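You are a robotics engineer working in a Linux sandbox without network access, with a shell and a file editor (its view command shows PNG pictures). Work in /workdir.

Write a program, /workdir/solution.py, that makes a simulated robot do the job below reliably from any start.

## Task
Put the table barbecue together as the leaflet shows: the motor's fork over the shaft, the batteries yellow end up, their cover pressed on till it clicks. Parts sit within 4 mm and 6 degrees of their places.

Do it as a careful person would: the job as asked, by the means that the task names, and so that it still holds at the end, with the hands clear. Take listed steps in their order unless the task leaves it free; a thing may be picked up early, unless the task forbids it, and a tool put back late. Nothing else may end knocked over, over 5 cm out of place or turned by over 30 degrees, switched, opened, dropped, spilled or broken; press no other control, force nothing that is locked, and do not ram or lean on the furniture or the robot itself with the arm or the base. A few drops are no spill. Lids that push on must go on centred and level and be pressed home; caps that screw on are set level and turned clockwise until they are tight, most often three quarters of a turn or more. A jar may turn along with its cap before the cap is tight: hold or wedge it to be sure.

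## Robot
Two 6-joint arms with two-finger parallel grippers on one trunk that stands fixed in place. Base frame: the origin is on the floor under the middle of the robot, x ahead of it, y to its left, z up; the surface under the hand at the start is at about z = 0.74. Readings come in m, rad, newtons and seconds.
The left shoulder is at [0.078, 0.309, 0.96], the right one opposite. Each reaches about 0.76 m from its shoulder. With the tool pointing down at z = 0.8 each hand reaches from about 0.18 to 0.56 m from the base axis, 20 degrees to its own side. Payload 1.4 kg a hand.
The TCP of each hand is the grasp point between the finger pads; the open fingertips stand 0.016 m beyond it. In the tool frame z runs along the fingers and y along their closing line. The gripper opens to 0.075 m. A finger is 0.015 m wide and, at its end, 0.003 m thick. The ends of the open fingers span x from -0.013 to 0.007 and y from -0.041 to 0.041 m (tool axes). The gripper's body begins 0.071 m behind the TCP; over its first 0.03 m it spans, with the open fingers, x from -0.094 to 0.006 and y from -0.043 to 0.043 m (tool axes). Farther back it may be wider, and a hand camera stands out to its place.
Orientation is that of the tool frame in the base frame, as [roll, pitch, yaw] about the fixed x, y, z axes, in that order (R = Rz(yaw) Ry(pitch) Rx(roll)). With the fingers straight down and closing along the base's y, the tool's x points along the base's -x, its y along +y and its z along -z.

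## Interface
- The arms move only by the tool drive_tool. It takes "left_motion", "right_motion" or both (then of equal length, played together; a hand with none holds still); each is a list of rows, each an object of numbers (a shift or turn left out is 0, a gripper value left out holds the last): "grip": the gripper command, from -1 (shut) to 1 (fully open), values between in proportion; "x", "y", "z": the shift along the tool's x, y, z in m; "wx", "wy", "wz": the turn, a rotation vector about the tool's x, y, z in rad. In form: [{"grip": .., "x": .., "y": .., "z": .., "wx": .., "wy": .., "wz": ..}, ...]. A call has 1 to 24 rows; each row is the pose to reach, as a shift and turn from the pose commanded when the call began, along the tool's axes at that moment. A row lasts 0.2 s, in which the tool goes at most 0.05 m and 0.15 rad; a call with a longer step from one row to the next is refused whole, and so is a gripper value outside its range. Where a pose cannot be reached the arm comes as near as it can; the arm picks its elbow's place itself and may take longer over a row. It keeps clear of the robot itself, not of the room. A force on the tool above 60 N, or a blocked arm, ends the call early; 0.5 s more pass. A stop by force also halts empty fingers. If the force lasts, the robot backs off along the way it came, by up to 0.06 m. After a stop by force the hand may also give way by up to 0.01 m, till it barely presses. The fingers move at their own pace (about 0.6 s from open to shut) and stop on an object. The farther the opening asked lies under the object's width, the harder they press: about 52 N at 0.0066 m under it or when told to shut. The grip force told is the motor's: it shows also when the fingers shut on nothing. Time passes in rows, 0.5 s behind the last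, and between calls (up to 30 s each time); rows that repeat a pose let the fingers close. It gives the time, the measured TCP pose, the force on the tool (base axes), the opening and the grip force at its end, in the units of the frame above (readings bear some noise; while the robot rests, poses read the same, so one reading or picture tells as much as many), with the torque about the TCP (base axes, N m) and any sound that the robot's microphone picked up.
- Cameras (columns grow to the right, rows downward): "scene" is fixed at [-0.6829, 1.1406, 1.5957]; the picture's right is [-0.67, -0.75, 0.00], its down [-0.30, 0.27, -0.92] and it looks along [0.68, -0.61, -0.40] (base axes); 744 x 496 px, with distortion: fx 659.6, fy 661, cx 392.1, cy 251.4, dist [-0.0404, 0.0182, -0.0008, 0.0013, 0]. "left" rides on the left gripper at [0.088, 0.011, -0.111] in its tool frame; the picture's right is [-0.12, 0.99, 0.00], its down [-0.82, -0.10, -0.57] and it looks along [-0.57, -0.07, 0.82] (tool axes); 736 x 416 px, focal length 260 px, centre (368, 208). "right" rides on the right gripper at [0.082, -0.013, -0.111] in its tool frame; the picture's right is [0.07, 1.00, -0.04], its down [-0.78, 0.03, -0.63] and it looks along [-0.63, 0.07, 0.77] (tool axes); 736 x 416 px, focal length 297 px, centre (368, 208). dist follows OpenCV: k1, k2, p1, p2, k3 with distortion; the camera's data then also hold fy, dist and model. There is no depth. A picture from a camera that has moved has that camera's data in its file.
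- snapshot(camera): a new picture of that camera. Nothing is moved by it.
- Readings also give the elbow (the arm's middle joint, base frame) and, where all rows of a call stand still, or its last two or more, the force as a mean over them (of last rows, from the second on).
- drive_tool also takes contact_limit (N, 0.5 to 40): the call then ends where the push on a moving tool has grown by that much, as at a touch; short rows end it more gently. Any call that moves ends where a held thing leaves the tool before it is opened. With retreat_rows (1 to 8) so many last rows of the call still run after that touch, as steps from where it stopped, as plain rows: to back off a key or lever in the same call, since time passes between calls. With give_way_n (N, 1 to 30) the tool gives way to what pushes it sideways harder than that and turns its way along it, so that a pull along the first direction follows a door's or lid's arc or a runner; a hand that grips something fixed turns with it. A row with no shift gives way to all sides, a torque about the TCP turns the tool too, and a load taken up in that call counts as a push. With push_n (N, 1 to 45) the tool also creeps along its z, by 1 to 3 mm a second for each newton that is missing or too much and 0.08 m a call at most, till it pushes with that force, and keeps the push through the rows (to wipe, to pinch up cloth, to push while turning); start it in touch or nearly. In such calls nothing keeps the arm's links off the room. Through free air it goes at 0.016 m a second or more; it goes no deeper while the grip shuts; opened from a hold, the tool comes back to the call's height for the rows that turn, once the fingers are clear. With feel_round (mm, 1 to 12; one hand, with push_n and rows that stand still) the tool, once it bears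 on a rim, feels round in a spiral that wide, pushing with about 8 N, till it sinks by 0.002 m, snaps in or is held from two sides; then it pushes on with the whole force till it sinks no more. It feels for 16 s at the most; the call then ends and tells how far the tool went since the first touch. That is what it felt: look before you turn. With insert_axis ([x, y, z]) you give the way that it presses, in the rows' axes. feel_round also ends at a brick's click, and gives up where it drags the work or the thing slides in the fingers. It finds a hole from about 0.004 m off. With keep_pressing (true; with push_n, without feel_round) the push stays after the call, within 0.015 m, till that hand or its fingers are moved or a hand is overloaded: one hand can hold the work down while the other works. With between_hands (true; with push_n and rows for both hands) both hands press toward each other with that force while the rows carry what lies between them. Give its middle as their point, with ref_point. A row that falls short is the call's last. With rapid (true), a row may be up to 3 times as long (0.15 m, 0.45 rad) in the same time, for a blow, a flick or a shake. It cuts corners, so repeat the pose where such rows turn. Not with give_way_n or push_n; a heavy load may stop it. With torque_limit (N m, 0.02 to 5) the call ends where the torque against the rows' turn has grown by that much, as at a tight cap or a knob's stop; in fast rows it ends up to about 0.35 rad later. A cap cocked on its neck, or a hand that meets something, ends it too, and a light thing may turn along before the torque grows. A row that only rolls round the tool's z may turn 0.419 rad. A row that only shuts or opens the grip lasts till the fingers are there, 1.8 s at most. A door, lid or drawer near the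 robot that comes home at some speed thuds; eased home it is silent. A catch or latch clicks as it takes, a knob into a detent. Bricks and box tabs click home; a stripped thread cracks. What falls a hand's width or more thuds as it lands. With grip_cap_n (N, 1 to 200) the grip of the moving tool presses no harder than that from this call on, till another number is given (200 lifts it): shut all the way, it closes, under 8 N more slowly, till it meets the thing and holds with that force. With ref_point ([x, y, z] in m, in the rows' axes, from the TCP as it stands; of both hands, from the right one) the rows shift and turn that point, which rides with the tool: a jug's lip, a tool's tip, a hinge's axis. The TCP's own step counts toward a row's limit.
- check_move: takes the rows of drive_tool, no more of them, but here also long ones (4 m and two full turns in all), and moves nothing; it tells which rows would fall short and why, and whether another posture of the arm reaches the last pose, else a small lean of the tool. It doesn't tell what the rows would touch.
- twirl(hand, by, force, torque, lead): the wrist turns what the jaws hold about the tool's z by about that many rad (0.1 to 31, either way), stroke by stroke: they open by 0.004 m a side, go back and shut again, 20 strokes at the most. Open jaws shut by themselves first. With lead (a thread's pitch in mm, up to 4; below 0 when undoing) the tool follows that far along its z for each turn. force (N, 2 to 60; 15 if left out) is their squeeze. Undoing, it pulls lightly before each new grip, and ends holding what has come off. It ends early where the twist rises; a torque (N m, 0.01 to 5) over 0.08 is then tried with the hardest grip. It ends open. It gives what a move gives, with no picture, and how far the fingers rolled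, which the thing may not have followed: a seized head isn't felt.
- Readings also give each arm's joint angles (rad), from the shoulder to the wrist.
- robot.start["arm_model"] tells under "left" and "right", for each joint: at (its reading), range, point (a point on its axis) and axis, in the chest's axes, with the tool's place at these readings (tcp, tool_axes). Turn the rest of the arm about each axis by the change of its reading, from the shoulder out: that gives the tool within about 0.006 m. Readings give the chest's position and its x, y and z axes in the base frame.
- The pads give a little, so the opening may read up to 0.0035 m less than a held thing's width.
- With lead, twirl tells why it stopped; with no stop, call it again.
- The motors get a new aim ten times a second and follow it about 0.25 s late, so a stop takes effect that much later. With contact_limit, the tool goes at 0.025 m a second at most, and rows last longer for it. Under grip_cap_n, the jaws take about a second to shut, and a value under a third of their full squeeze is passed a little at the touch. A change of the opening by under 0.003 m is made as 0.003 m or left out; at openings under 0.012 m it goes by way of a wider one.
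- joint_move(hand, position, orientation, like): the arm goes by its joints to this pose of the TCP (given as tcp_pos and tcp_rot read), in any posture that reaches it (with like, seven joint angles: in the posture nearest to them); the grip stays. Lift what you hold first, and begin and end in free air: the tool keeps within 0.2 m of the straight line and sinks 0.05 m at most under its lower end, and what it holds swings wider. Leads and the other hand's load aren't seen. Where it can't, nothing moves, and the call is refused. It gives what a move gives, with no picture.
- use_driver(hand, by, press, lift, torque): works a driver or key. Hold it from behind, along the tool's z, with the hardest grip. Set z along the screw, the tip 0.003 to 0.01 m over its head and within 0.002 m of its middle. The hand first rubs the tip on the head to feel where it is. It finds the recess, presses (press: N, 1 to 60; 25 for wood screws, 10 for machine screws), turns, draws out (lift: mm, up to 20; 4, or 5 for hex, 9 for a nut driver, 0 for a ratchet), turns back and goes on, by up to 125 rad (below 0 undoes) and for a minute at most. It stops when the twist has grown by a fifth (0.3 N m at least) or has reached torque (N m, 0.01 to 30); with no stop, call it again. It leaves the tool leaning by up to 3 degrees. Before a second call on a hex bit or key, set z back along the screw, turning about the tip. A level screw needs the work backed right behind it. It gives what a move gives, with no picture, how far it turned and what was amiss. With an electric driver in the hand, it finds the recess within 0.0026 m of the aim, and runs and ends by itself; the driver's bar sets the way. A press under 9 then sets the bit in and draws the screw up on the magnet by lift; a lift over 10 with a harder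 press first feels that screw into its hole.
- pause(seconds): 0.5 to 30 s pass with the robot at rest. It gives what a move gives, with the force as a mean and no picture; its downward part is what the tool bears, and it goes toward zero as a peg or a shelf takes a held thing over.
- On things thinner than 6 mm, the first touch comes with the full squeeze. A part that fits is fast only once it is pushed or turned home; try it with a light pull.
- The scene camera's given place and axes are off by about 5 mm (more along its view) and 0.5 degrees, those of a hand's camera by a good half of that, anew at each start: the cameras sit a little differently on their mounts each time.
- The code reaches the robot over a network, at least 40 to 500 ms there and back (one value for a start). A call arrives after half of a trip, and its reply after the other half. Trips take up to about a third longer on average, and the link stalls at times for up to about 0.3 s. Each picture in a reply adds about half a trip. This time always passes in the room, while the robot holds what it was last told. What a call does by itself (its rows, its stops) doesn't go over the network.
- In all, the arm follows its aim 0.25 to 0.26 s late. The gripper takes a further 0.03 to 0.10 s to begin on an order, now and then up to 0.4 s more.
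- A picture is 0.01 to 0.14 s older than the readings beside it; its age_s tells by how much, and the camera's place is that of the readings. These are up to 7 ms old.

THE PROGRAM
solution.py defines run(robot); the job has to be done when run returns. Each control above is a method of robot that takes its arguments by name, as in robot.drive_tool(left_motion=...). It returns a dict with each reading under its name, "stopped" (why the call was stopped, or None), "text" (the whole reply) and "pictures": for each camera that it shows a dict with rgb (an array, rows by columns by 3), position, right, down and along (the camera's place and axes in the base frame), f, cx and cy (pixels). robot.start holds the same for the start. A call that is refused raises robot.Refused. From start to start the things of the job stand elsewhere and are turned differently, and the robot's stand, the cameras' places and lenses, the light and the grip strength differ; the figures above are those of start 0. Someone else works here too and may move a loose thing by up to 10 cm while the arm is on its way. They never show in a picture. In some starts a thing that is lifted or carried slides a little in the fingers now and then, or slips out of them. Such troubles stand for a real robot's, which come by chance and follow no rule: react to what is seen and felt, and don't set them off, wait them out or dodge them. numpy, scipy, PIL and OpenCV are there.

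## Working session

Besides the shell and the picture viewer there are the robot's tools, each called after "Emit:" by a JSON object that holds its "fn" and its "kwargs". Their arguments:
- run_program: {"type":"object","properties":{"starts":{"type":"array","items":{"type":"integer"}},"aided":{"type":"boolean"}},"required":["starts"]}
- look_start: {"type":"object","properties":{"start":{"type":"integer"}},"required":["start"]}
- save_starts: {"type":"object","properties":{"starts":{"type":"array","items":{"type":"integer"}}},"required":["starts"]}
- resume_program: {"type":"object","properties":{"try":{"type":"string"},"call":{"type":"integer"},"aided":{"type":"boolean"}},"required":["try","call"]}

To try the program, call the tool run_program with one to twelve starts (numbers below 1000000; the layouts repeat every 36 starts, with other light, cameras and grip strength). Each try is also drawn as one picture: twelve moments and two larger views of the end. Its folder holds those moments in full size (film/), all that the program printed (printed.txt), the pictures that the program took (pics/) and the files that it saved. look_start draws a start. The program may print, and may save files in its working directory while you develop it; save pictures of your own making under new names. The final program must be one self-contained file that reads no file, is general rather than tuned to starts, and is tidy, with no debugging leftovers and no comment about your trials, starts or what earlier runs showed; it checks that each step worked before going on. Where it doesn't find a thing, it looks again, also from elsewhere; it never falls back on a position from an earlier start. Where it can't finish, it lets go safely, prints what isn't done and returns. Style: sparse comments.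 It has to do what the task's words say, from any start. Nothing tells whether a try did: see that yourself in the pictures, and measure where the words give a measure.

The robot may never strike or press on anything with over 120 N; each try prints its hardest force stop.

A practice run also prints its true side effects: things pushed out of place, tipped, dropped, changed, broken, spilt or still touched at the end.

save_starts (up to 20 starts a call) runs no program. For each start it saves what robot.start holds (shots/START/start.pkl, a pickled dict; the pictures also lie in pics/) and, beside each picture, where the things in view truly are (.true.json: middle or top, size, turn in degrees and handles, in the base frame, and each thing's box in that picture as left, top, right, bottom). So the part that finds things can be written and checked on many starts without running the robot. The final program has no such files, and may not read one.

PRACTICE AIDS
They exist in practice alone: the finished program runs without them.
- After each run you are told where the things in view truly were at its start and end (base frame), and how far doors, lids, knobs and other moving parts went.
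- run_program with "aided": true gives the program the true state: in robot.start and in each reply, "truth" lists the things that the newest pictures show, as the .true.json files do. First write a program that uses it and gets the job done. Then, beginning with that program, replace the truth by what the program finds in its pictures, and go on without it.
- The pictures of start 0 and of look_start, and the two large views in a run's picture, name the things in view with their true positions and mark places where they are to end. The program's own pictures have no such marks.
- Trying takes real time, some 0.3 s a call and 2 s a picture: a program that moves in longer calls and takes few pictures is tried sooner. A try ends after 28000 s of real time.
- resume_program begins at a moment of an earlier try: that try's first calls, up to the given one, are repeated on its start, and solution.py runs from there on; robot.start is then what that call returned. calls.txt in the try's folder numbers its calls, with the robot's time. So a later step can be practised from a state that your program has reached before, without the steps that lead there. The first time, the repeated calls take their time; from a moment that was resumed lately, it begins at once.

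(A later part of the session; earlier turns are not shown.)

```bash
cd /workdir; cat > dev/mont.py <<'E'
import sys,glob,cv2,numpy as np
run=sys.argv[1]; cols=int(sys.argv[2]); ims=[]
for n in sys.argv[3:]:
    f=sorted(glob.glob(f'/workdir/runs/{run}/pics/{int(n):03d}_*.png'))[-1]
    im=cv2.imread(f); w=1500//cols; im=cv2.resize(im,(w,w*416//736),interpolation=cv2.INTER_AREA)
    cv2.putText(im,n,(4,16),0,0.55,(0,255,0),2); ims.append(im)
while len(ims)%cols: ims.append(0*ims[0])
cv2.imwrite('/tmp/m.png',np.vstack([np.hstack(ims[i:i+cols]) for i in range(0,len(ims),cols)]))
E
python dev/mont.py 045_start319 4 356 363 368 371 373 376 378 380 382 384 387 389 391 394 396 398 400 403 406 409; sed -n '325,390p' runs/045_start319/calls.txt | awk '{printf "%s:%s:%s ", $1,$2,substr($4,1,2)}'
```

```text
325:545.9:dr 326:546.0:sn 327:547.8:dr 328:549.4:dr 329:550.8:dr 330:552.4:dr 331:552.5:sn 332:556.8:dr 333:558.0:dr 334:558.0:sn 335:562.3:dr 336:562.4:sn 337:569.1:dr 338:569.1:sn 339:573.7:dr 340:573.8:sn 341:577.8:dr 342:577.8:sn 343:583.1:dr 344:583.2:sn 345:586.1:dr 346:586.2:sn 347:589.2:dr 348:591.0:dr 349:591.0:sn 350:593.9:dr 351:594.0:sn 352:596.8:dr 353:596.9:sn 354:603.4:dr 355:603.4:sn 356:607.7:dr 357:607.8:sn 358:612.3:dr 359:612.4:sn 360:616.6:dr 361:616.7:sn 362:623.5:dr 363:624.6:dr 364:624.7:sn 365:626.2:dr 366:627.8:dr 367:627.8:sn 368:629.7:dr 369:631.0:dr 370:631.0:sn 371:632.6:dr 372:632.6:sn 373:634.2:dr 374:636.9:dr 375:636.9:sn 376:638.9:dr 377:640.1:dr 378:641.3:dr 379:642.5:dr 380:643.6:dr 381:645.2:dr 382:646.6:dr 383:648.0:dr 384:648.1:sn 385:680.9:dr 386:684.9:dr 387:686.1:dr 388:686.1:sn 389:687.7:dr 390:689.3:dr 
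```

View /tmp/m.png

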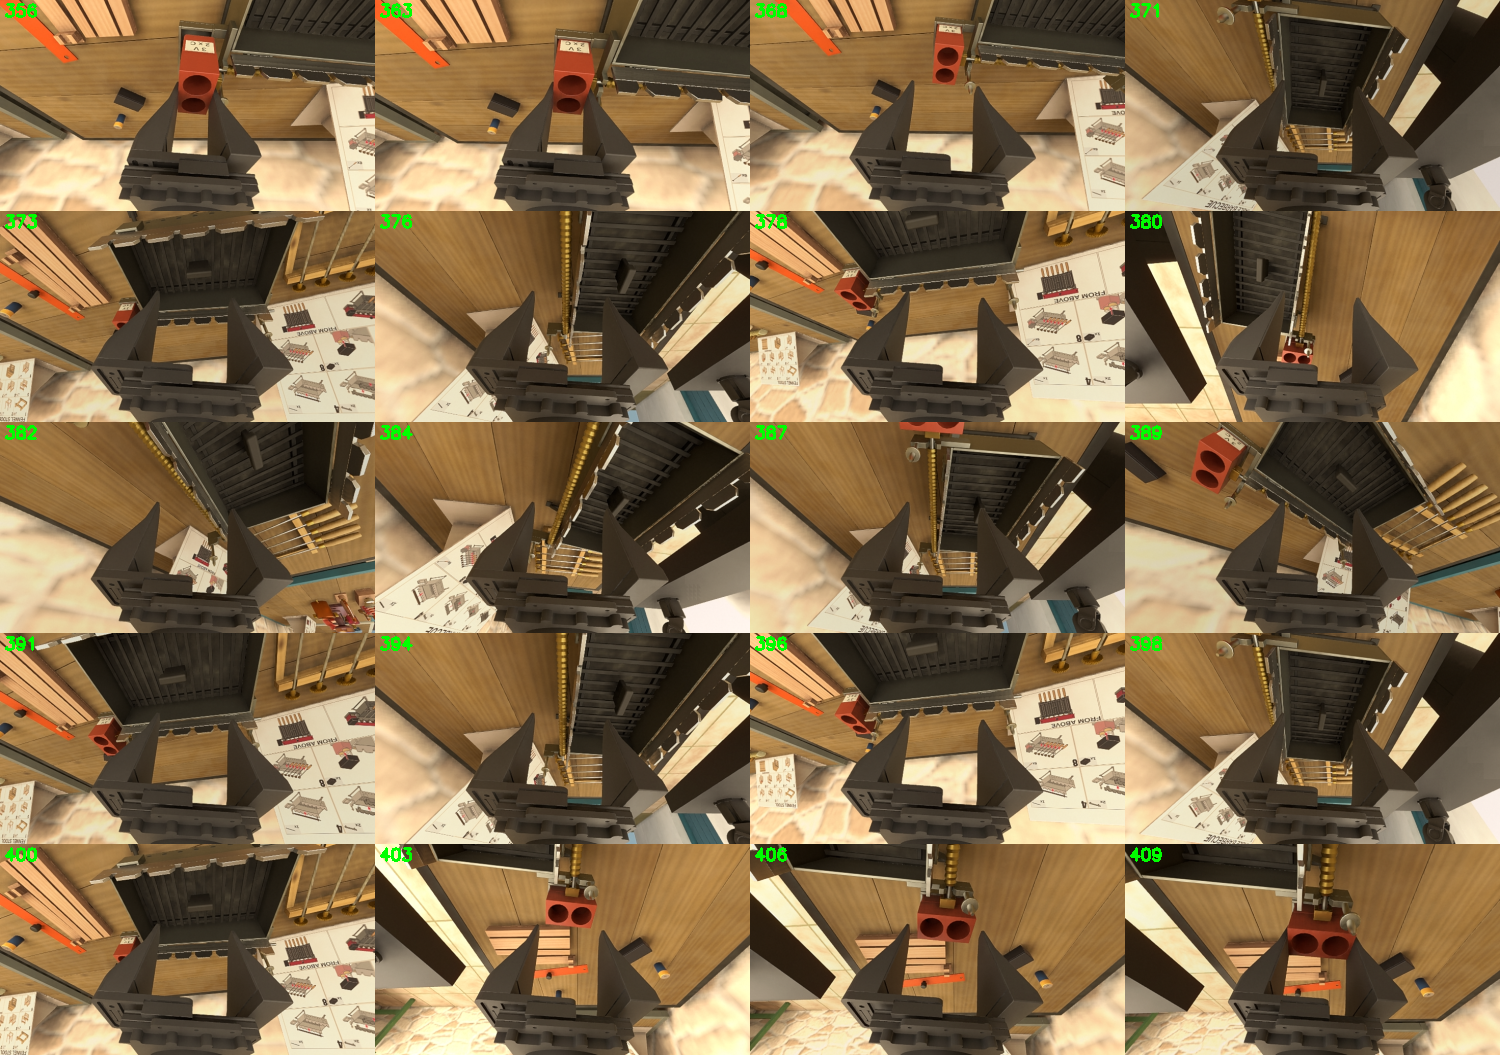

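```bash
cd /workdir; python dev/mont.py 045_start319 5 411 415 424 445 447 451 454 462 464 466 468 470 472 475 494 496 515 517 536 538 557 559 562 565 588 590 593 596 619 621 624 644 646 665 667 670 673 676 678 683 685 698 705 708 713 716 718 720 722 725 728 731 733 737 739 746 751 755 757 767
```

```text
(no output)
```

View /tmp/m.png

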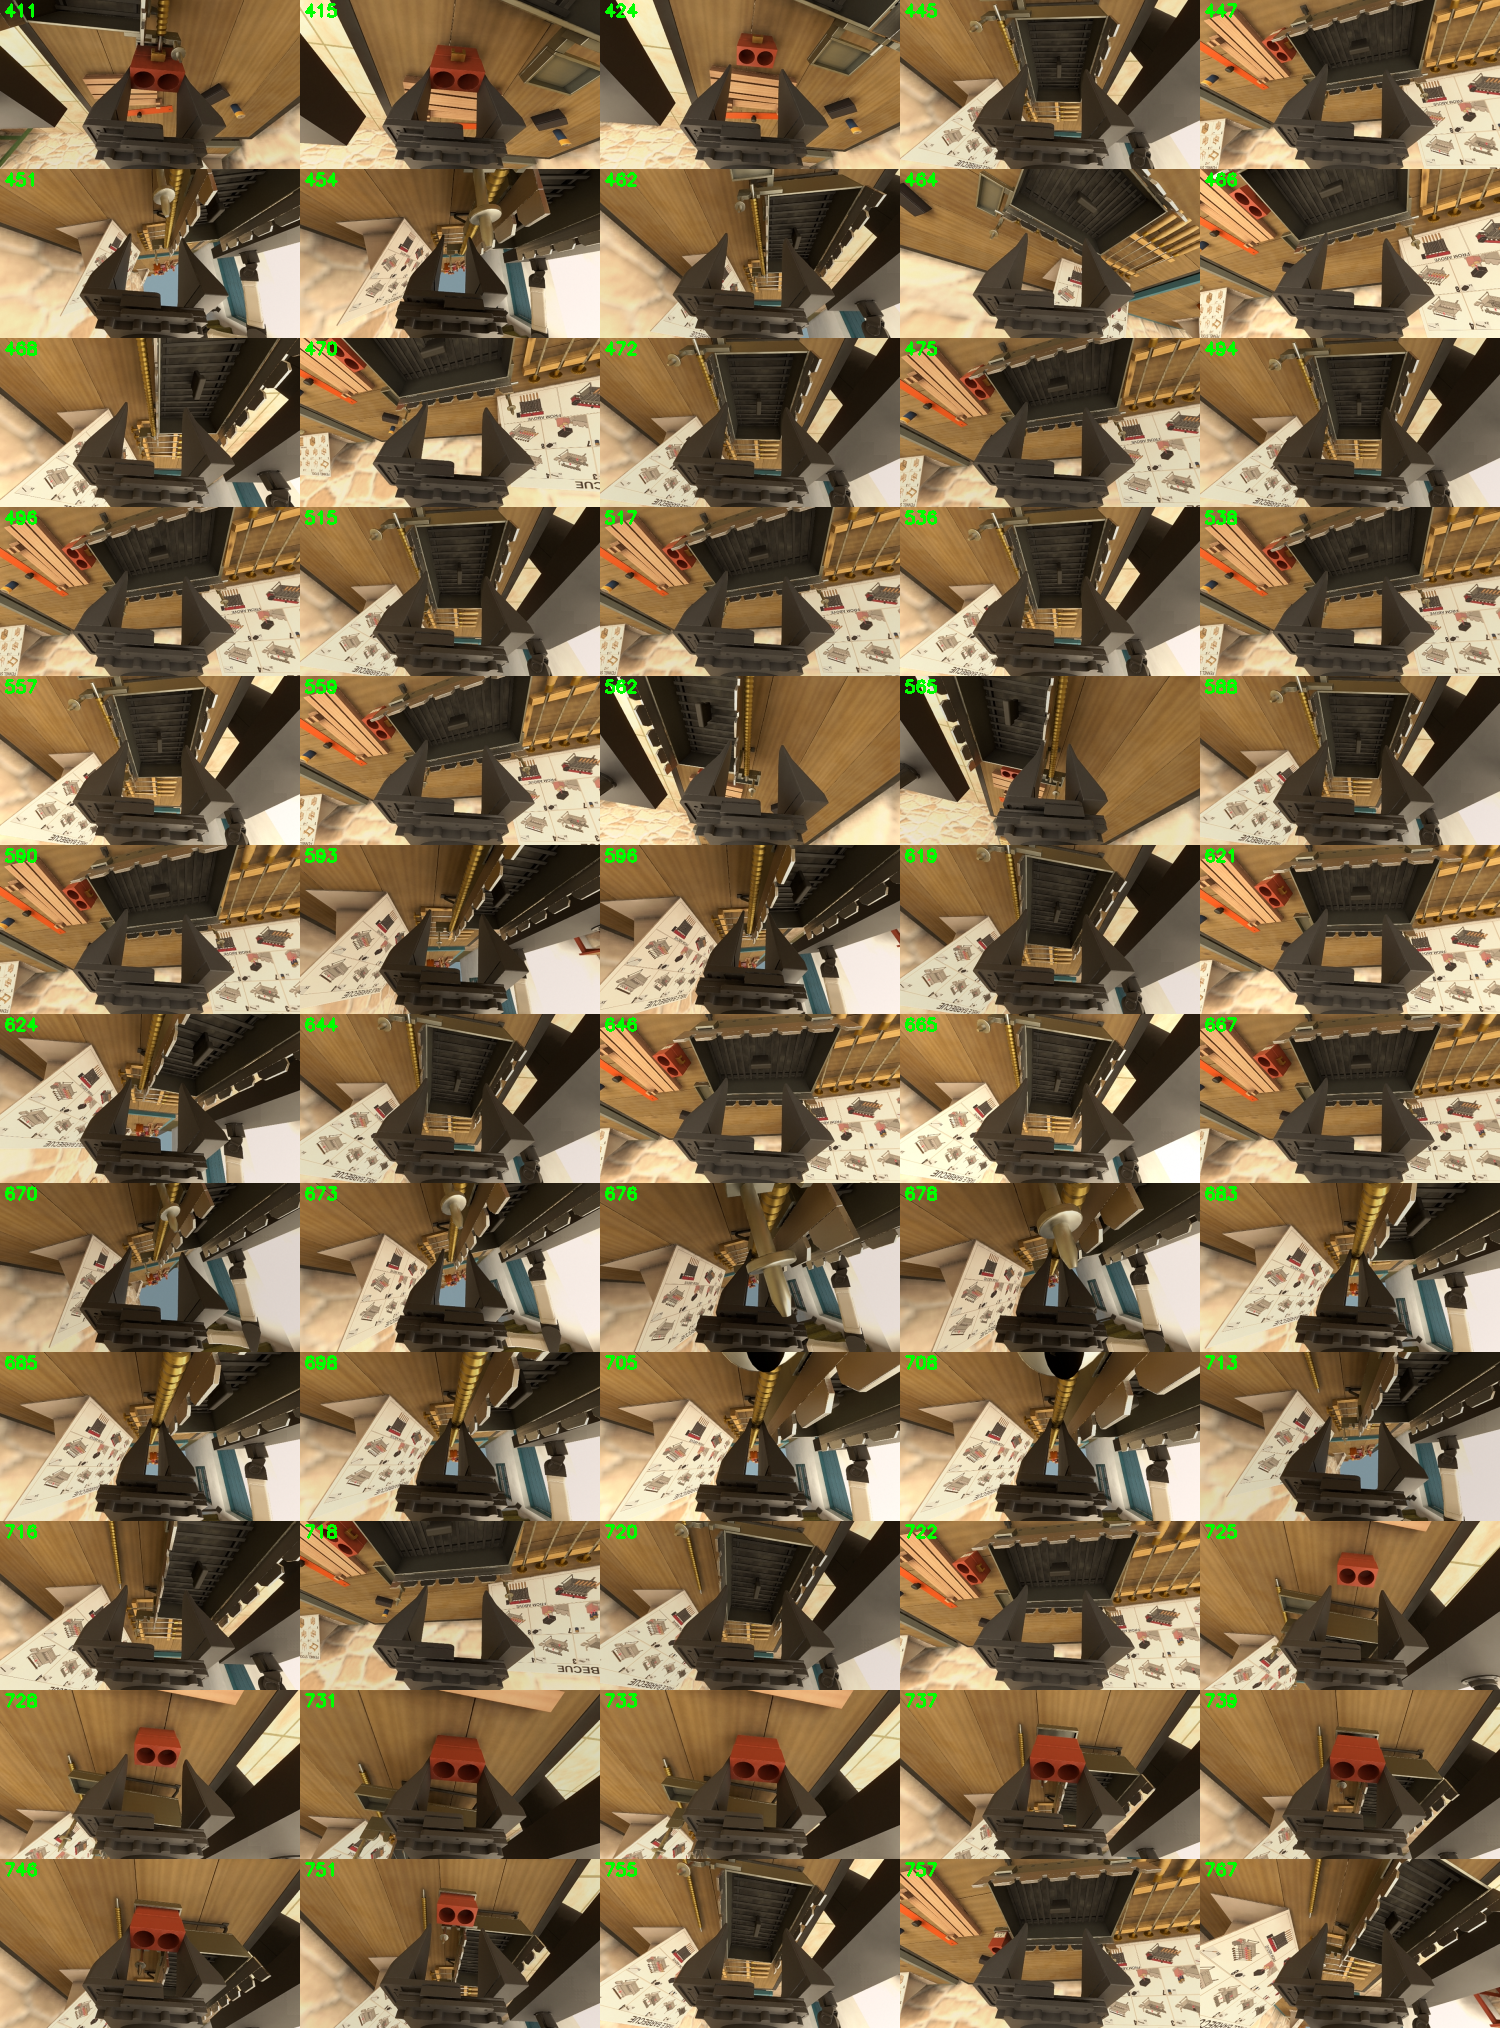

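```bash
cd /workdir; cat src/f_find.py; cat dev/hook.py; cat dev/r0.py; cat dev/r6.py; cat dev/rp.py
```

```text
from e_room import *  # build: drop


# ---------------------------------------------------------------- the table from above

CELL, MAP_CORNER, MAP_SIZE = 0.004, np.array([0.05, -0.95]), (260, 450)


def cells(points):
    whole = np.rint((points[..., :2] - MAP_CORNER) / CELL).astype(np.int32)
    return whole.clip(0, np.subtract(MAP_SIZE, 1))


def patch(image, points, value):
    cv2.fillConvexPoly(image, cv2.convexHull(cells(points)[:, ::-1].astype(np.int32)), value)


def least_on(image, poses, points):
    """For each pose, the map's least value under the points."""
    least = np.full(len(poses), np.inf)
    for point in points:
        least = np.minimum(least, image[tuple(cells(poses[:, :2, :3] @ point + poses[:, :2, 3]).T)])
    return least


def footprint(points, spacing=0.014):
    """The lowest of the points over each small square."""
    points = points[np.argsort(points[:, 2])]
    return points[np.unique(np.rint(points[:, :2] / spacing), axis=0, return_index=True)[1]]


# ---------------------------------------------------------------- finding things

KIT = (TROUGH, SPIT_RACK, GRATE, REST_RACK, LEAFLETS[0], MOTOR, GUARD, CRADLE, COVER, BATTERY, BATTERY)
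LOOKOUTS = np.array([(-0.75, 0.1, -0.1, -0.12, 0, 0), (-0.65, 0.12, -0.1, -0.1, 0, 1.8),
                     (-0.35, 0.62, -0.75, -0.15, 0, 0), (-0.05, -0.03, 0.2, -0.08, 0, 0),
                     (0.3, 0.62, -0.75, -0.15, 0, 0), (0.85, 0.12, -0.1, -0.1, 0, -1.75)])


def distinct(poses, merits, shape, count):
    """The best of the poses, leaving out those that are much like a better one."""
    poses, chosen = poses[np.argsort(-merits)], []
    while len(poses) and len(chosen) < count:
        chosen.append(poses[0].copy())
        poses = poses[norm(poses[:, :3, 3] - poses[0, :3, 3], axis=1)
                      + shape.extent * norm(poses[:, :3, :3] - poses[0, :3, :3], axis=(1, 2)) > 0.022]
    return np.array(chosen)


class Finder(Room):
    """Searches pictures for things whose places are not known."""

    def look_round(self, aside=0.0):
        """Pictures of the whole table, from both hands and the scene camera."""
        views = []
        for arm in self.arms:
            self.park(self.other(arm))
            mirror = np.sign(arm.foot[1])
            for angles in (LOOKOUTS + [0, 0, 0, 0, 0, aside]) * [mirror, 1, 1, 1, 1, mirror]:
                self.travel(arm, arm.links(angles)[2], None if arm.held else 0.004)
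                views.append(self.look(arm))
        return views + [self.look()]

    def look_at(self, target, distance, sides=(0.8, -0.8), along=None):
        """Pictures of a place, by the hand that is nearer or empty. The sides count from the line
        out from that arm, or from a line `along` a given heading."""
        arm = min(self.arms, key=lambda one: norm(target - one.foot) + 0.2 * bool(one.held))
        self.park(self.other(arm))
        radial = np.arctan2(*(target - arm.foot)[1::-1])
        heading = radial if along is None else radial + wrap(along - radial, np.pi)
        return [self.visit(arm, target, heading + side, 1.0, distance) for side in sides]

    def unexplained(self, view, known):
        """The part of a picture that shows neither the robot nor one of the known things."""
        clear = self.restored(view).clear.copy()
        for thing in known:
            for hull in thing.kind.shape.hulls:
                view.blank(apply(thing.body[1], hull), 1)
        clear, view.clear = view.clear, clear
        return clear

    def places(self, kind, lie=np.eye(4), centre=(0, 0), radius=2.0, heights=0):
        """Batches of level poses all over the table or a part of it, close enough for a search."""
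        step = np.interp(kind.shape.extent, (0.03, 0.15, 0.2), (0.006, 0.012, 0.016))
        period = kind.period if abs(lie[2, 2]) > 0.9 else 2 * np.pi
        yaws = np.linspace(0, period, int(period * kind.shape.extent / step / 1.2) + 1, endpoint=False)
        x, y, z = combinations(np.arange(0.13, 1, step), np.arange(-0.95, 0.95, step), heights)
        spots = shift(x, y, z + self.level)[(np.hypot(x - 0.06, np.abs(y) - 0.3) < 0.85)
                                            & (np.hypot(x - centre[0], y - centre[1]) < radius)]
        for some in np.array_split(spots, len(spots) * len(yaws) // 40000 + 1):
            yield (some[:, None] @ pose(rz(yaws))).reshape(-1, 4, 4)

    def lying(self, lie):
        return pose(lie[:3, :3], lie[:3, 3] * self.scale)

    def landings(self, kind, centre, radius):
        """Poses that a fallen part may have come to rest in, on the table or on other things."""
        ground = np.zeros(MAP_SIZE, np.float32)
        hulls = [apply(thing.body[1], hull) for thing in self.things for hull in thing.kind.shape.hulls]
        for hull in sorted(hulls, key=lambda corners: corners[:, 2].max()):
            patch(ground, hull, hull[:, 2].max() - self.level)
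        slopes = np.linspace(-1, 1, 41) ** 3 if kind.shape.extent > 0.1 else np.zeros(1)
        for lie in map(self.lying, kind.lies):
            for places in self.places(kind, lie, centre, radius):
                heights = np.full((len(places), len(slopes)), -1, np.float32)
                for point in footprint(apply(lie, kind.shape.probes * self.scale), 0.008):
                    under = ground[tuple(cells(apply(places, [point])[:, 0]).T)]
                    heights = np.maximum(heights, under[:, None] + np.float32(point[0] * slopes - point[2]))
                best = (heights + 0.004 * np.abs(slopes)).argmin(1)
                rise = heights[np.arange(len(best)), best]
                propped = shift(z=rise) @ places @ pose(ry(np.arctan(slopes[best])))
                yield np.r_[places, propped[rise > 0.002]] @ lie

    def candidates(self, views, known, shape, batches, doubt, count):
        """The poses that the edges in the pictures speak for most, and how much."""
        masks = [self.unexplained(view, known) for view in views]

        def merits(poses):
            total, sight = sum(sweep(view, mask, shape, poses.reshape(-1, 4, 4), self.scale)
                               for view, mask in zip(views, masks))
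            return (total / np.sqrt(sight + 0.7)).reshape(poses.shape[:-2])

        def net(poses):
            """Lines that run on past a thing's ends are not its edges."""
            beyond = merits(poses @ shift(2 * shape.extent * np.array([[1], [-1]])))
            return merits(poses) - 0.8 * beyond.max(0).clip(0)

        poses, rough = np.zeros((0, 4, 4)), []
        for batch in batches:
            rough = np.r_[rough, merits(batch)]
            best = np.argsort(-rough)[:8000]
            poses, rough = np.r_[poses, batch][best], rough[best]
        poses = distinct(poses, net(poses), shape, 15 * count)
        for share in (2, 1):
            trials = nudged(poses[:, None], SCATTER[:40] * share * doubt)
            poses = trials[np.arange(len(poses)), merits(trials).argmax(1)]
        poses = distinct(poses, net(poses), shape, count)
        return zip(poses, net(poses))

    def trial_fit(self, view, shape, at, doubt, tries):
        """Fits a shape near a supposed pose, without believing anything yet."""
        slope = self.table.slope() - lever(at[:3, 3] - self.restored(view).eye) @ view.frame.slope()
        slope[:3, 0] -= at[:3, 3] - view.eye
        spread = slope @ self.belief.spread @ slope.T + np.diag(doubt ** 2)
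        return fit_shape(view, shape, at, spread, self.scale, [t.body for t in self.things], tries)

    def appraise(self, views, shape, at, doubt, tries=20):
        """How well the best pictures bear out a supposed pose, and the pose as they have it."""
        probes = apply(at, shape.probes * self.scale)
        sizes = [view.shows(probes).mean() * view.f / norm(at[:3, 3] - view.eye) for view in views]
        fits = [self.trial_fit(views[k], shape, at, doubt, tries) for k in np.argsort(sizes)[-5:]]
        weights = np.sqrt([fit.length for fit in fits])
        shares = weights * [fit.score for fit in fits] / (weights.sum() + 4)
        return shares.sum(), nudged(at, twist_between(at, fits[shares.argmax()].at) * (doubt > 0))

    def occupied(self, kind, at):
        """Whether a known thing of that kind already stands at the pose."""
        return any((kind.shape.distance(apply(inv(thing.at) @ at, kind.shape.probes), 0.01) < 0.006).mean() > 0.6
                   for thing in self.all(kind))

    def find(self, views, kind, shape, poses, fallen=False, likely=()):
        """The pose that is borne out best by all the pictures, with its score. The farther it is
        from the likely ones, the less that counts."""
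        known, results = self.all(kind) if fallen else self.things, []
        doubt = np.repeat([0.002, 0.003 / shape.extent], 3) * [1, 1, fallen, fallen, fallen, 1]
        found = list(self.candidates(views, known, shape, poses, doubt, 20 if fallen else 10))
        for at, merit in found + [(at, found[0][1]) for at in likely]:
            score, at = self.appraise(views, shape, at, doubt)
            away = min((norm(at[:3, 3] - other[:3, 3]) for other in likely), default=0.15)
            score = (score - 0.25 * (away - 0.15)) * (not self.occupied(kind, at))
            results.append((score + 0.3 * merit, score, at))
        self.results = results  # dev
        print('  find', kind.name, max(results, key=lambda r: r[0])[2][:3, 3] * 1000, np.array(sorted([r[:2] for r in results])[::-1][:4]).ravel(), np.array([r[1] for r in results[len(found):]]))  # dev
        return max(results, key=lambda result: result[0])[1:]

    def confirm(self, views, thing, tries=40):
        probes = apply(thing.body[1], thing.kind.shape.probes)
        shares = np.array([self.restored(view).shows(probes).mean() for view in views])
        views = [views[k] for k in np.argsort(-shares) if shares[k] > 0.4]
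        views = [view for view in views if self.observe(view, thing, tries=tries)]
        self.mind_twins(views, thing)
        for part in self.things * (thing.kind in STOCK):
            if part.parent is thing:
                self.mind_offset(views[:8], part)
                print('  racked', part.kind.name, part.local[:3, 3] / MM / self.scale)  # dev

    def find_trough(self, views):
        """The arms' faults are not known yet, so each picture is searched by itself."""
        fits = [(view, self.trial_fit(view, TROUGH.shape, at, PUSHED, 150)) for view in views
                for at, _ in self.candidates([view], [], TROUGH.shape,
                                             self.places(TROUGH, heights=(-0.03, 0, 0.03)), PUSHED / 3, 3)]
        view, fit = max(fits, key=lambda one: one[1].score * one[1].length / (one[1].length + 500))
        if fit.over(TROUGH.plain):
            at = pose(rz(yaw_of(fit.at)), (*fit.at[:2, 3], self.level))
            trough = self.add(TROUGH, at, STANDING + 8 * PUSHED)
            self.accept(view, trough, fit, *self.expect(view, trough))
            self.confirm(views, trough, 300)
        return fit.over(TROUGH.plain)

    def find_leaflet(self, views):
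        """The leaflet's size is its own. A few sizes are searched for, then those near to each."""
        results = []
        for kinds in np.reshape(LEAFLETS, (3, 5)):
            at = self.find(views, kinds[2], kinds[2].shape, self.places(kinds[2]))[1]
            results += [(*self.appraise(views, kind.shape, at, PUSHED, 60), kind) for kind in kinds]
        score, at, kind = max(results, key=lambda result: result[0])
        print('  leaflet', np.array([r[0] for r in results]), at[:3, 3])  # dev
        if score > kind.plain:
            self.add(kind, at, STANDING)
        return score > kind.plain

    def find_new(self, views, kind, fallen=False):
        if kind is TROUGH or kind in LEAFLETS:
            return self.find_trough(views) if kind is TROUGH else self.find_leaflet(views)
        shape = kind.shape.joined([(part.shape, shift(*np.multiply(place, MM)))
                                   for part, place, _ in STOCK.get(kind, ())])
        poses = self.landings(kind, (0, 0), 2) if fallen else self.places(kind)
        score, at = self.find(views, kind, shape, poses, fallen)
        if score < kind.plain - 0.04:
            return False
        thing = self.add(kind, at, STANDING + PUSHED + JOLTED * fallen)
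        thing.fallen = fallen
        self.confirm(views, thing)
        return True

    def survey(self):
        """Finds the whole kit. Where a thing does not show, it looks again from elsewhere."""
        for arm in self.arms:
            self.look(arm)
        views, asides = self.look_round(), [0.2, -0.2]
        for kind in KIT:
            while not (self.find_new(views, kind)
                       or not asides and len(kind.lies) > 1 and self.find_new(views, kind, True)):
                if not asides and kind in LEAFLETS:
                    break
                if not asides:
                    raise Trouble(f"the {kind.name} is not to be found")
                note(f'again:{kind.name}')  # dev
                views = views[-13:] + self.look_round(asides.pop())

    def search(self, thing, likely):
        """Looks for a thing around where it was, and then all over the table."""
        group, kind = [t for t in self.things if t.rides_on(thing)], thing.kind
        shape, centre = self.whole(thing, [t for t in group if t is not thing]), thing.at[:3, 3]
        centre = np.r_[centre[:2], self.level + 0.03]
        for arm in self.arms:
            if arm.at[2, 3] < self.level + 0.2:
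                self.travel(arm, self.within_reach(arm, shift(z=self.level + 0.21 - arm.at[2, 3]) @ arm.at))
        self.things = [t for t in self.things if t not in group]
        self.unknown = kind.shape.high[2] * (not thing.fallen)
        try:
            views = self.look_at(centre, 0.32, (0.8, 0, -0.8))
            for radius, margin in ((0.22, 0.08), (2, 0), (2, -0.04)):
                finds = []
                for fallen in {thing.fallen, thing.fallen or len(kind.lies) > 1}:
                    poses = (self.landings(kind, centre, min(radius, 0.6)) if fallen
                             else self.places(kind, centre=centre, radius=radius))
                    finds.append((*self.find(views, kind, shape, poses, fallen, likely), fallen))
                score, at, fallen = max(finds, key=lambda found: found[0] - 0.1 * found[2])
                if score > kind.plain + margin:
                    thing.fallen = fallen
                    break
                views = views[:3] + self.look_round(0.2 * (len(views) > 3))
            else:
                raise Trouble(f"the {kind.name} is not to be found")
        finally:
            self.things, self.unknown = self.things + group, 0.0
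        note(f'found{(twist_between(thing.at, at) / sigmas(1, 1, 1, 1, 1, 1)).round().astype(int)}')  # dev
        thing.attach(self.table, at, STANDING + PUSHED + 2 * JOLTED * thing.fallen)
        self.confirm(views, thing)
        if thing.fallen:
            thing.loosen(JOLTED)
            self.confirm(self.look_at(thing.at[:3, 3], 0.2), thing, 200)
        if kind in (SHAFT, SPIT):
            thing.local = thing.local @ pose(rx(-np.arctan2(*thing.at[2, 1:3])))
        elif kind is BATTERY and abs(thing.at[2, 2]) < 0.9:
            thing.local = thing.local @ pose(rz(np.arctan2(*thing.at[2, 1::-1])))
# ---- dev hooks: logging
import pickle, time, traceback, builtins
np.set_printoptions(precision=2,suppress=True,linewidth=200)
LOG=[]; FITS=[]; OUT=[]; T0=time.time()
def print(*a,**k): OUT.append(' '.join(str(x) for x in a))
def say(*a): print(*a); builtins.print(*a)
NOTES=[]
def note(a):
    print('NOTE',a,len(LOG))
    if len(a)<3 or a not in NOTES[-1:]: NOTES.append(a)
class Tap:
    def __init__(s,r): s.r=r; s.start=r.start; s.Refused=r.Refused; LOG.append(('start',{},s.slim(r.start))); s.clock=0
    def slim(s,r):
        r=dict(r); r['pictures']={c:{**p,'rgb':cv2.imencode('.png',p['rgb'])[1]} for c,p in r.get('pictures',{}).items()}; return r
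    def __getattr__(s,n):
        def f(**k):
            try: r=getattr(s.r,n)(**k)
            except s.r.Refused as e: print('   REFUSED',n,e); LOG.append((n,k,{'refused':str(e)})); raise
            LOG.append((n,k,s.slim(r))); s.clock=r.get('clock',s.clock)
            odd={a:b for a,b in r.items() if not a.startswith(('left_','right_','chest','left joints','right joints')) and a not in('text','pictures','clock','truth','taken','stopped','stops so far')}
            if odd or r['stopped']: print('   !!',len(LOG)-1,n,str(odd or r['stopped'])[:260])
            return r
        return f
_fit=Room.fit
def fit(s,view,thing,*a,**k):
    t=time.time(); F=_fit(s,view,thing,*a,**k); d=twist_between(thing.at,F.at)/sigmas(1,1,1,1,1,1)
    sl,no=s.expect(view,thing)
    FITS.append(dict(pic=view.id,kind=thing.kind.name,camera=view.camera,guess=thing.at,at=F.at,scale=s.scale,score=F.score,length=F.length,spread=sl@s.belief.spread@sl.T+no,others=[(o.kind.name,o.at) for o in s.things if o is not thing]))
    print(f'     fit {len(FITS)-1} pic {view.id} {thing.kind.name} {F.score:.2f}/{F.length:.0f} d',d.round(1),f'scale {s.scale:.4f}')
    return F
Room.fit=fit
MASKS={}
def tight(s,arm,g,path):
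    G=s.clearance(arm,path,arm.width,s.load_of(arm)); G0=s.clearance(arm,path,arm.width); A=s.gap_between_arms(arm,path)-.02; k=np.minimum(G,A).argmin()
    c,r,tool=arm.balls(path[k],arm.width)
    if arm.held: l=apply(tool,s.load_of(arm)); c=np.r_[c,l]; r=np.r_[r,0*l[:,0]]
    w=min([(s.gap(c,r,[t.body]),t.kind.name) for t in s.things if t is not arm.held]+[(s.gap(c,r,[(TRUNK,np.eye(4))]),'trunk')])
    print(f'  TIGHT {g:.2f} at {k}/{len(path)} all {G[k]*1000:.0f} noload {G0[k]*1000:.0f} arms {A[k]*1000:.0f} {w[1]} {w[0]*1000:.0f}',path[0],path[-1])
Room.tight=tight
_look=Room.look
def look(s,arm=None):
    v=_look(s,arm); v.id=len(LOG)-1; MASKS[v.id]=np.packbits(v.clear); return v
Room.look=look
def finish():
    import re
    say(re.sub(r'(spit:[lr]\d+@-?\d+ ){6}','SP ',' '.join(NOTES)).replace(' is not where it should be',' LOST').replace('[the ','[')[:900],f'{time.time()-T0:.0f}s')
    open('out.txt','w').write('\n'.join(OUT)); pickle.dump(dict(log=LOG,fits=FITS,masks=MASKS),open('log.pkl','wb')); pickle.dump(STATES,open('states.pkl','wb'))
import io,zlib,glob
STATES={}
def dump_state(job):
    G={id(v):k for k,v in globals().items() if isinstance(v,(Kind,Shape)) or isinstance(v,type) and v.__module__==Job.__module__}
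    G.update({id(k):f'LEAFLETS[{i}]' for i,k in enumerate(LEAFLETS)})
    class P(pickle.Pickler):
        def persistent_id(s,o): return 'robot' if o is job.robot else 'none' if isinstance(o,View) else G.get(id(o))
    b=io.BytesIO(); P(b).dump(job); STATES[len(LOG)-1]=zlib.compress(b.getvalue(),1); print('STATE',len(LOG)-1)
def load_state(robot,run,call):
    class U(pickle.Unpickler):
        def persistent_load(s,k): return robot if k=='robot' else None if k=='none' else eval(k)
    return U(io.BytesIO(zlib.decompress(pickle.load(open(f'/workdir/runs/{run}/states.pkl','rb'))[call]))).load()
def dumping(cls,name):
    f=getattr(cls,name)
    def g(s,*a,**k):
        if isinstance(s.robot,Tap): dump_state(s)
        return f(s,*a,**k)
    setattr(cls,name,g)
dumping(Job,'act')
def tru(*names):
    r=[r for _,_,r in LOG if r.get('truth')]
    return ' | '.join(f"{x['name'].split()[-1]} {x['centre']} {x['yaw']:.0f} t{x.get('tilt')}" for x in (r[-1]['truth'] if r else []) if x['name'].split()[-1] in names)
def truths():
    T={}
    for _,_,r in LOG:
        t=r.get('truth') or []
        if isinstance(t,dict): t=t['things']
        N={}
        for a in t: N.setdefault(a['name'].split()[-1],{})[tuple(a['centre'])]=a
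        for n,v in N.items():
            if len(v)>=len(T.get(n,[])): T[n]=list(v.values())
    return T
def from_truth(job,T,wide=sigmas(3,3,.3,.15,.15,2)):
    s=T['trough'][0]['size'][0]/.312; z=T['trough'][0]['foot_top_z'][0]+.002
    job.belief.scale=s; job.table.local[2,3]=z
    P=lambda t,dy=0:pose(rz((t['yaw']+dy)*DEG),(*t['centre'][:2],z))
    job.add(TROUGH,P(T['trough'][0])@shift(-.025*s,-.0225*s),wide)
    for n,k in dict(grate=GRATE,battery=BATTERY,cover=COVER,guard=GUARD).items():
        for t in T.get(n,[]): job.add(k,P(t),wide)
    job.add(MOTOR,P(T['motor'][0])@shift(.0055*s),wide)
    for n,k,dy in (('rest',REST_RACK,0),('shaft',CRADLE,0),('spit',SPIT_RACK,90)):
        M=P(T[n][0],dy); M[:2,3]=np.mean([t['centre'][:2] for t in T[n]],0); M=M@shift(-STOCK[k][0][1][0]*MM*s)
        job.add(k,M,wide)
    if 'leaflet' in T: job.add(LEAFLETS[9],T['leaflet'],wide)
def assign(job):
    job.trough=job.all(TROUGH)[0]; job.parts=[]
    for kind,*_ in STEPS: job.parts.append([t for t in job.all(kind) if t not in job.parts][0])
    job.mark_table()
_run=run
def run(robot):
    try: _run(Tap(robot)); NOTES.append(OUT[-1])
    except Exception: say(traceback.format_exc()[-700:])
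    finish()
def run(robot):
    tap=Tap(robot)
    try:
        job=load_state(tap,RUN,CALL)
        for t in job.things: t.pulls=getattr(t,'pulls',0)
        job.take_stock=lambda:0; job.__dict__.pop('take_stock'); Job.take_stock=lambda s:0
        act=Job.act; Job.act=lambda s:len(s.done)<UNTIL and len(LOG)<globals().get('MOST',300) and act(s)
        job.work()
    except Exception: say(traceback.format_exc()[-500:])
    finish()
# replay of logged replies into the current build (python dev/build.py hook r0 first)
import sys; sys.path.insert(0,'/workdir')
import solution as S, builtins
from solution import *
P=builtins.print
class Done(Exception): pass
class Replay:
    class Refused(Exception): pass
    def __init__(s,log,i,end): s.log,s.i,s.end=log,i,end
    def __getattr__(s,n):
        def f(**k):
            s.i+=1
            if s.i>s.end or s.log[s.i][0]!=n: raise Done(f'{s.i} {n}')
            r=dict(s.log[s.i][2])
            if 'refused' in r: raise s.Refused(r['refused'])
            r['pictures']={c:{**p,'rgb':cv2.imdecode(p['rgb'],1)} for c,p in r['pictures'].items()}
            return r
        return f
def opened(run):
    return pickle.load(open(f'/workdir/runs/{run}/log.pkl','rb'))['log'],sorted(pickle.load(open(f'/workdir/runs/{run}/states.pkl','rb')))
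def true_of(log,i,thing):
    T=[x for x in log[i][2].get('truth') or [] if x['name'].split()[-1]==thing.kind.name.split()[-1]]
    m=apply(thing.body[1],thing.kind.shape.middle)
    return min(T,key=lambda x:norm(m-x['centre'])) if T else None
```

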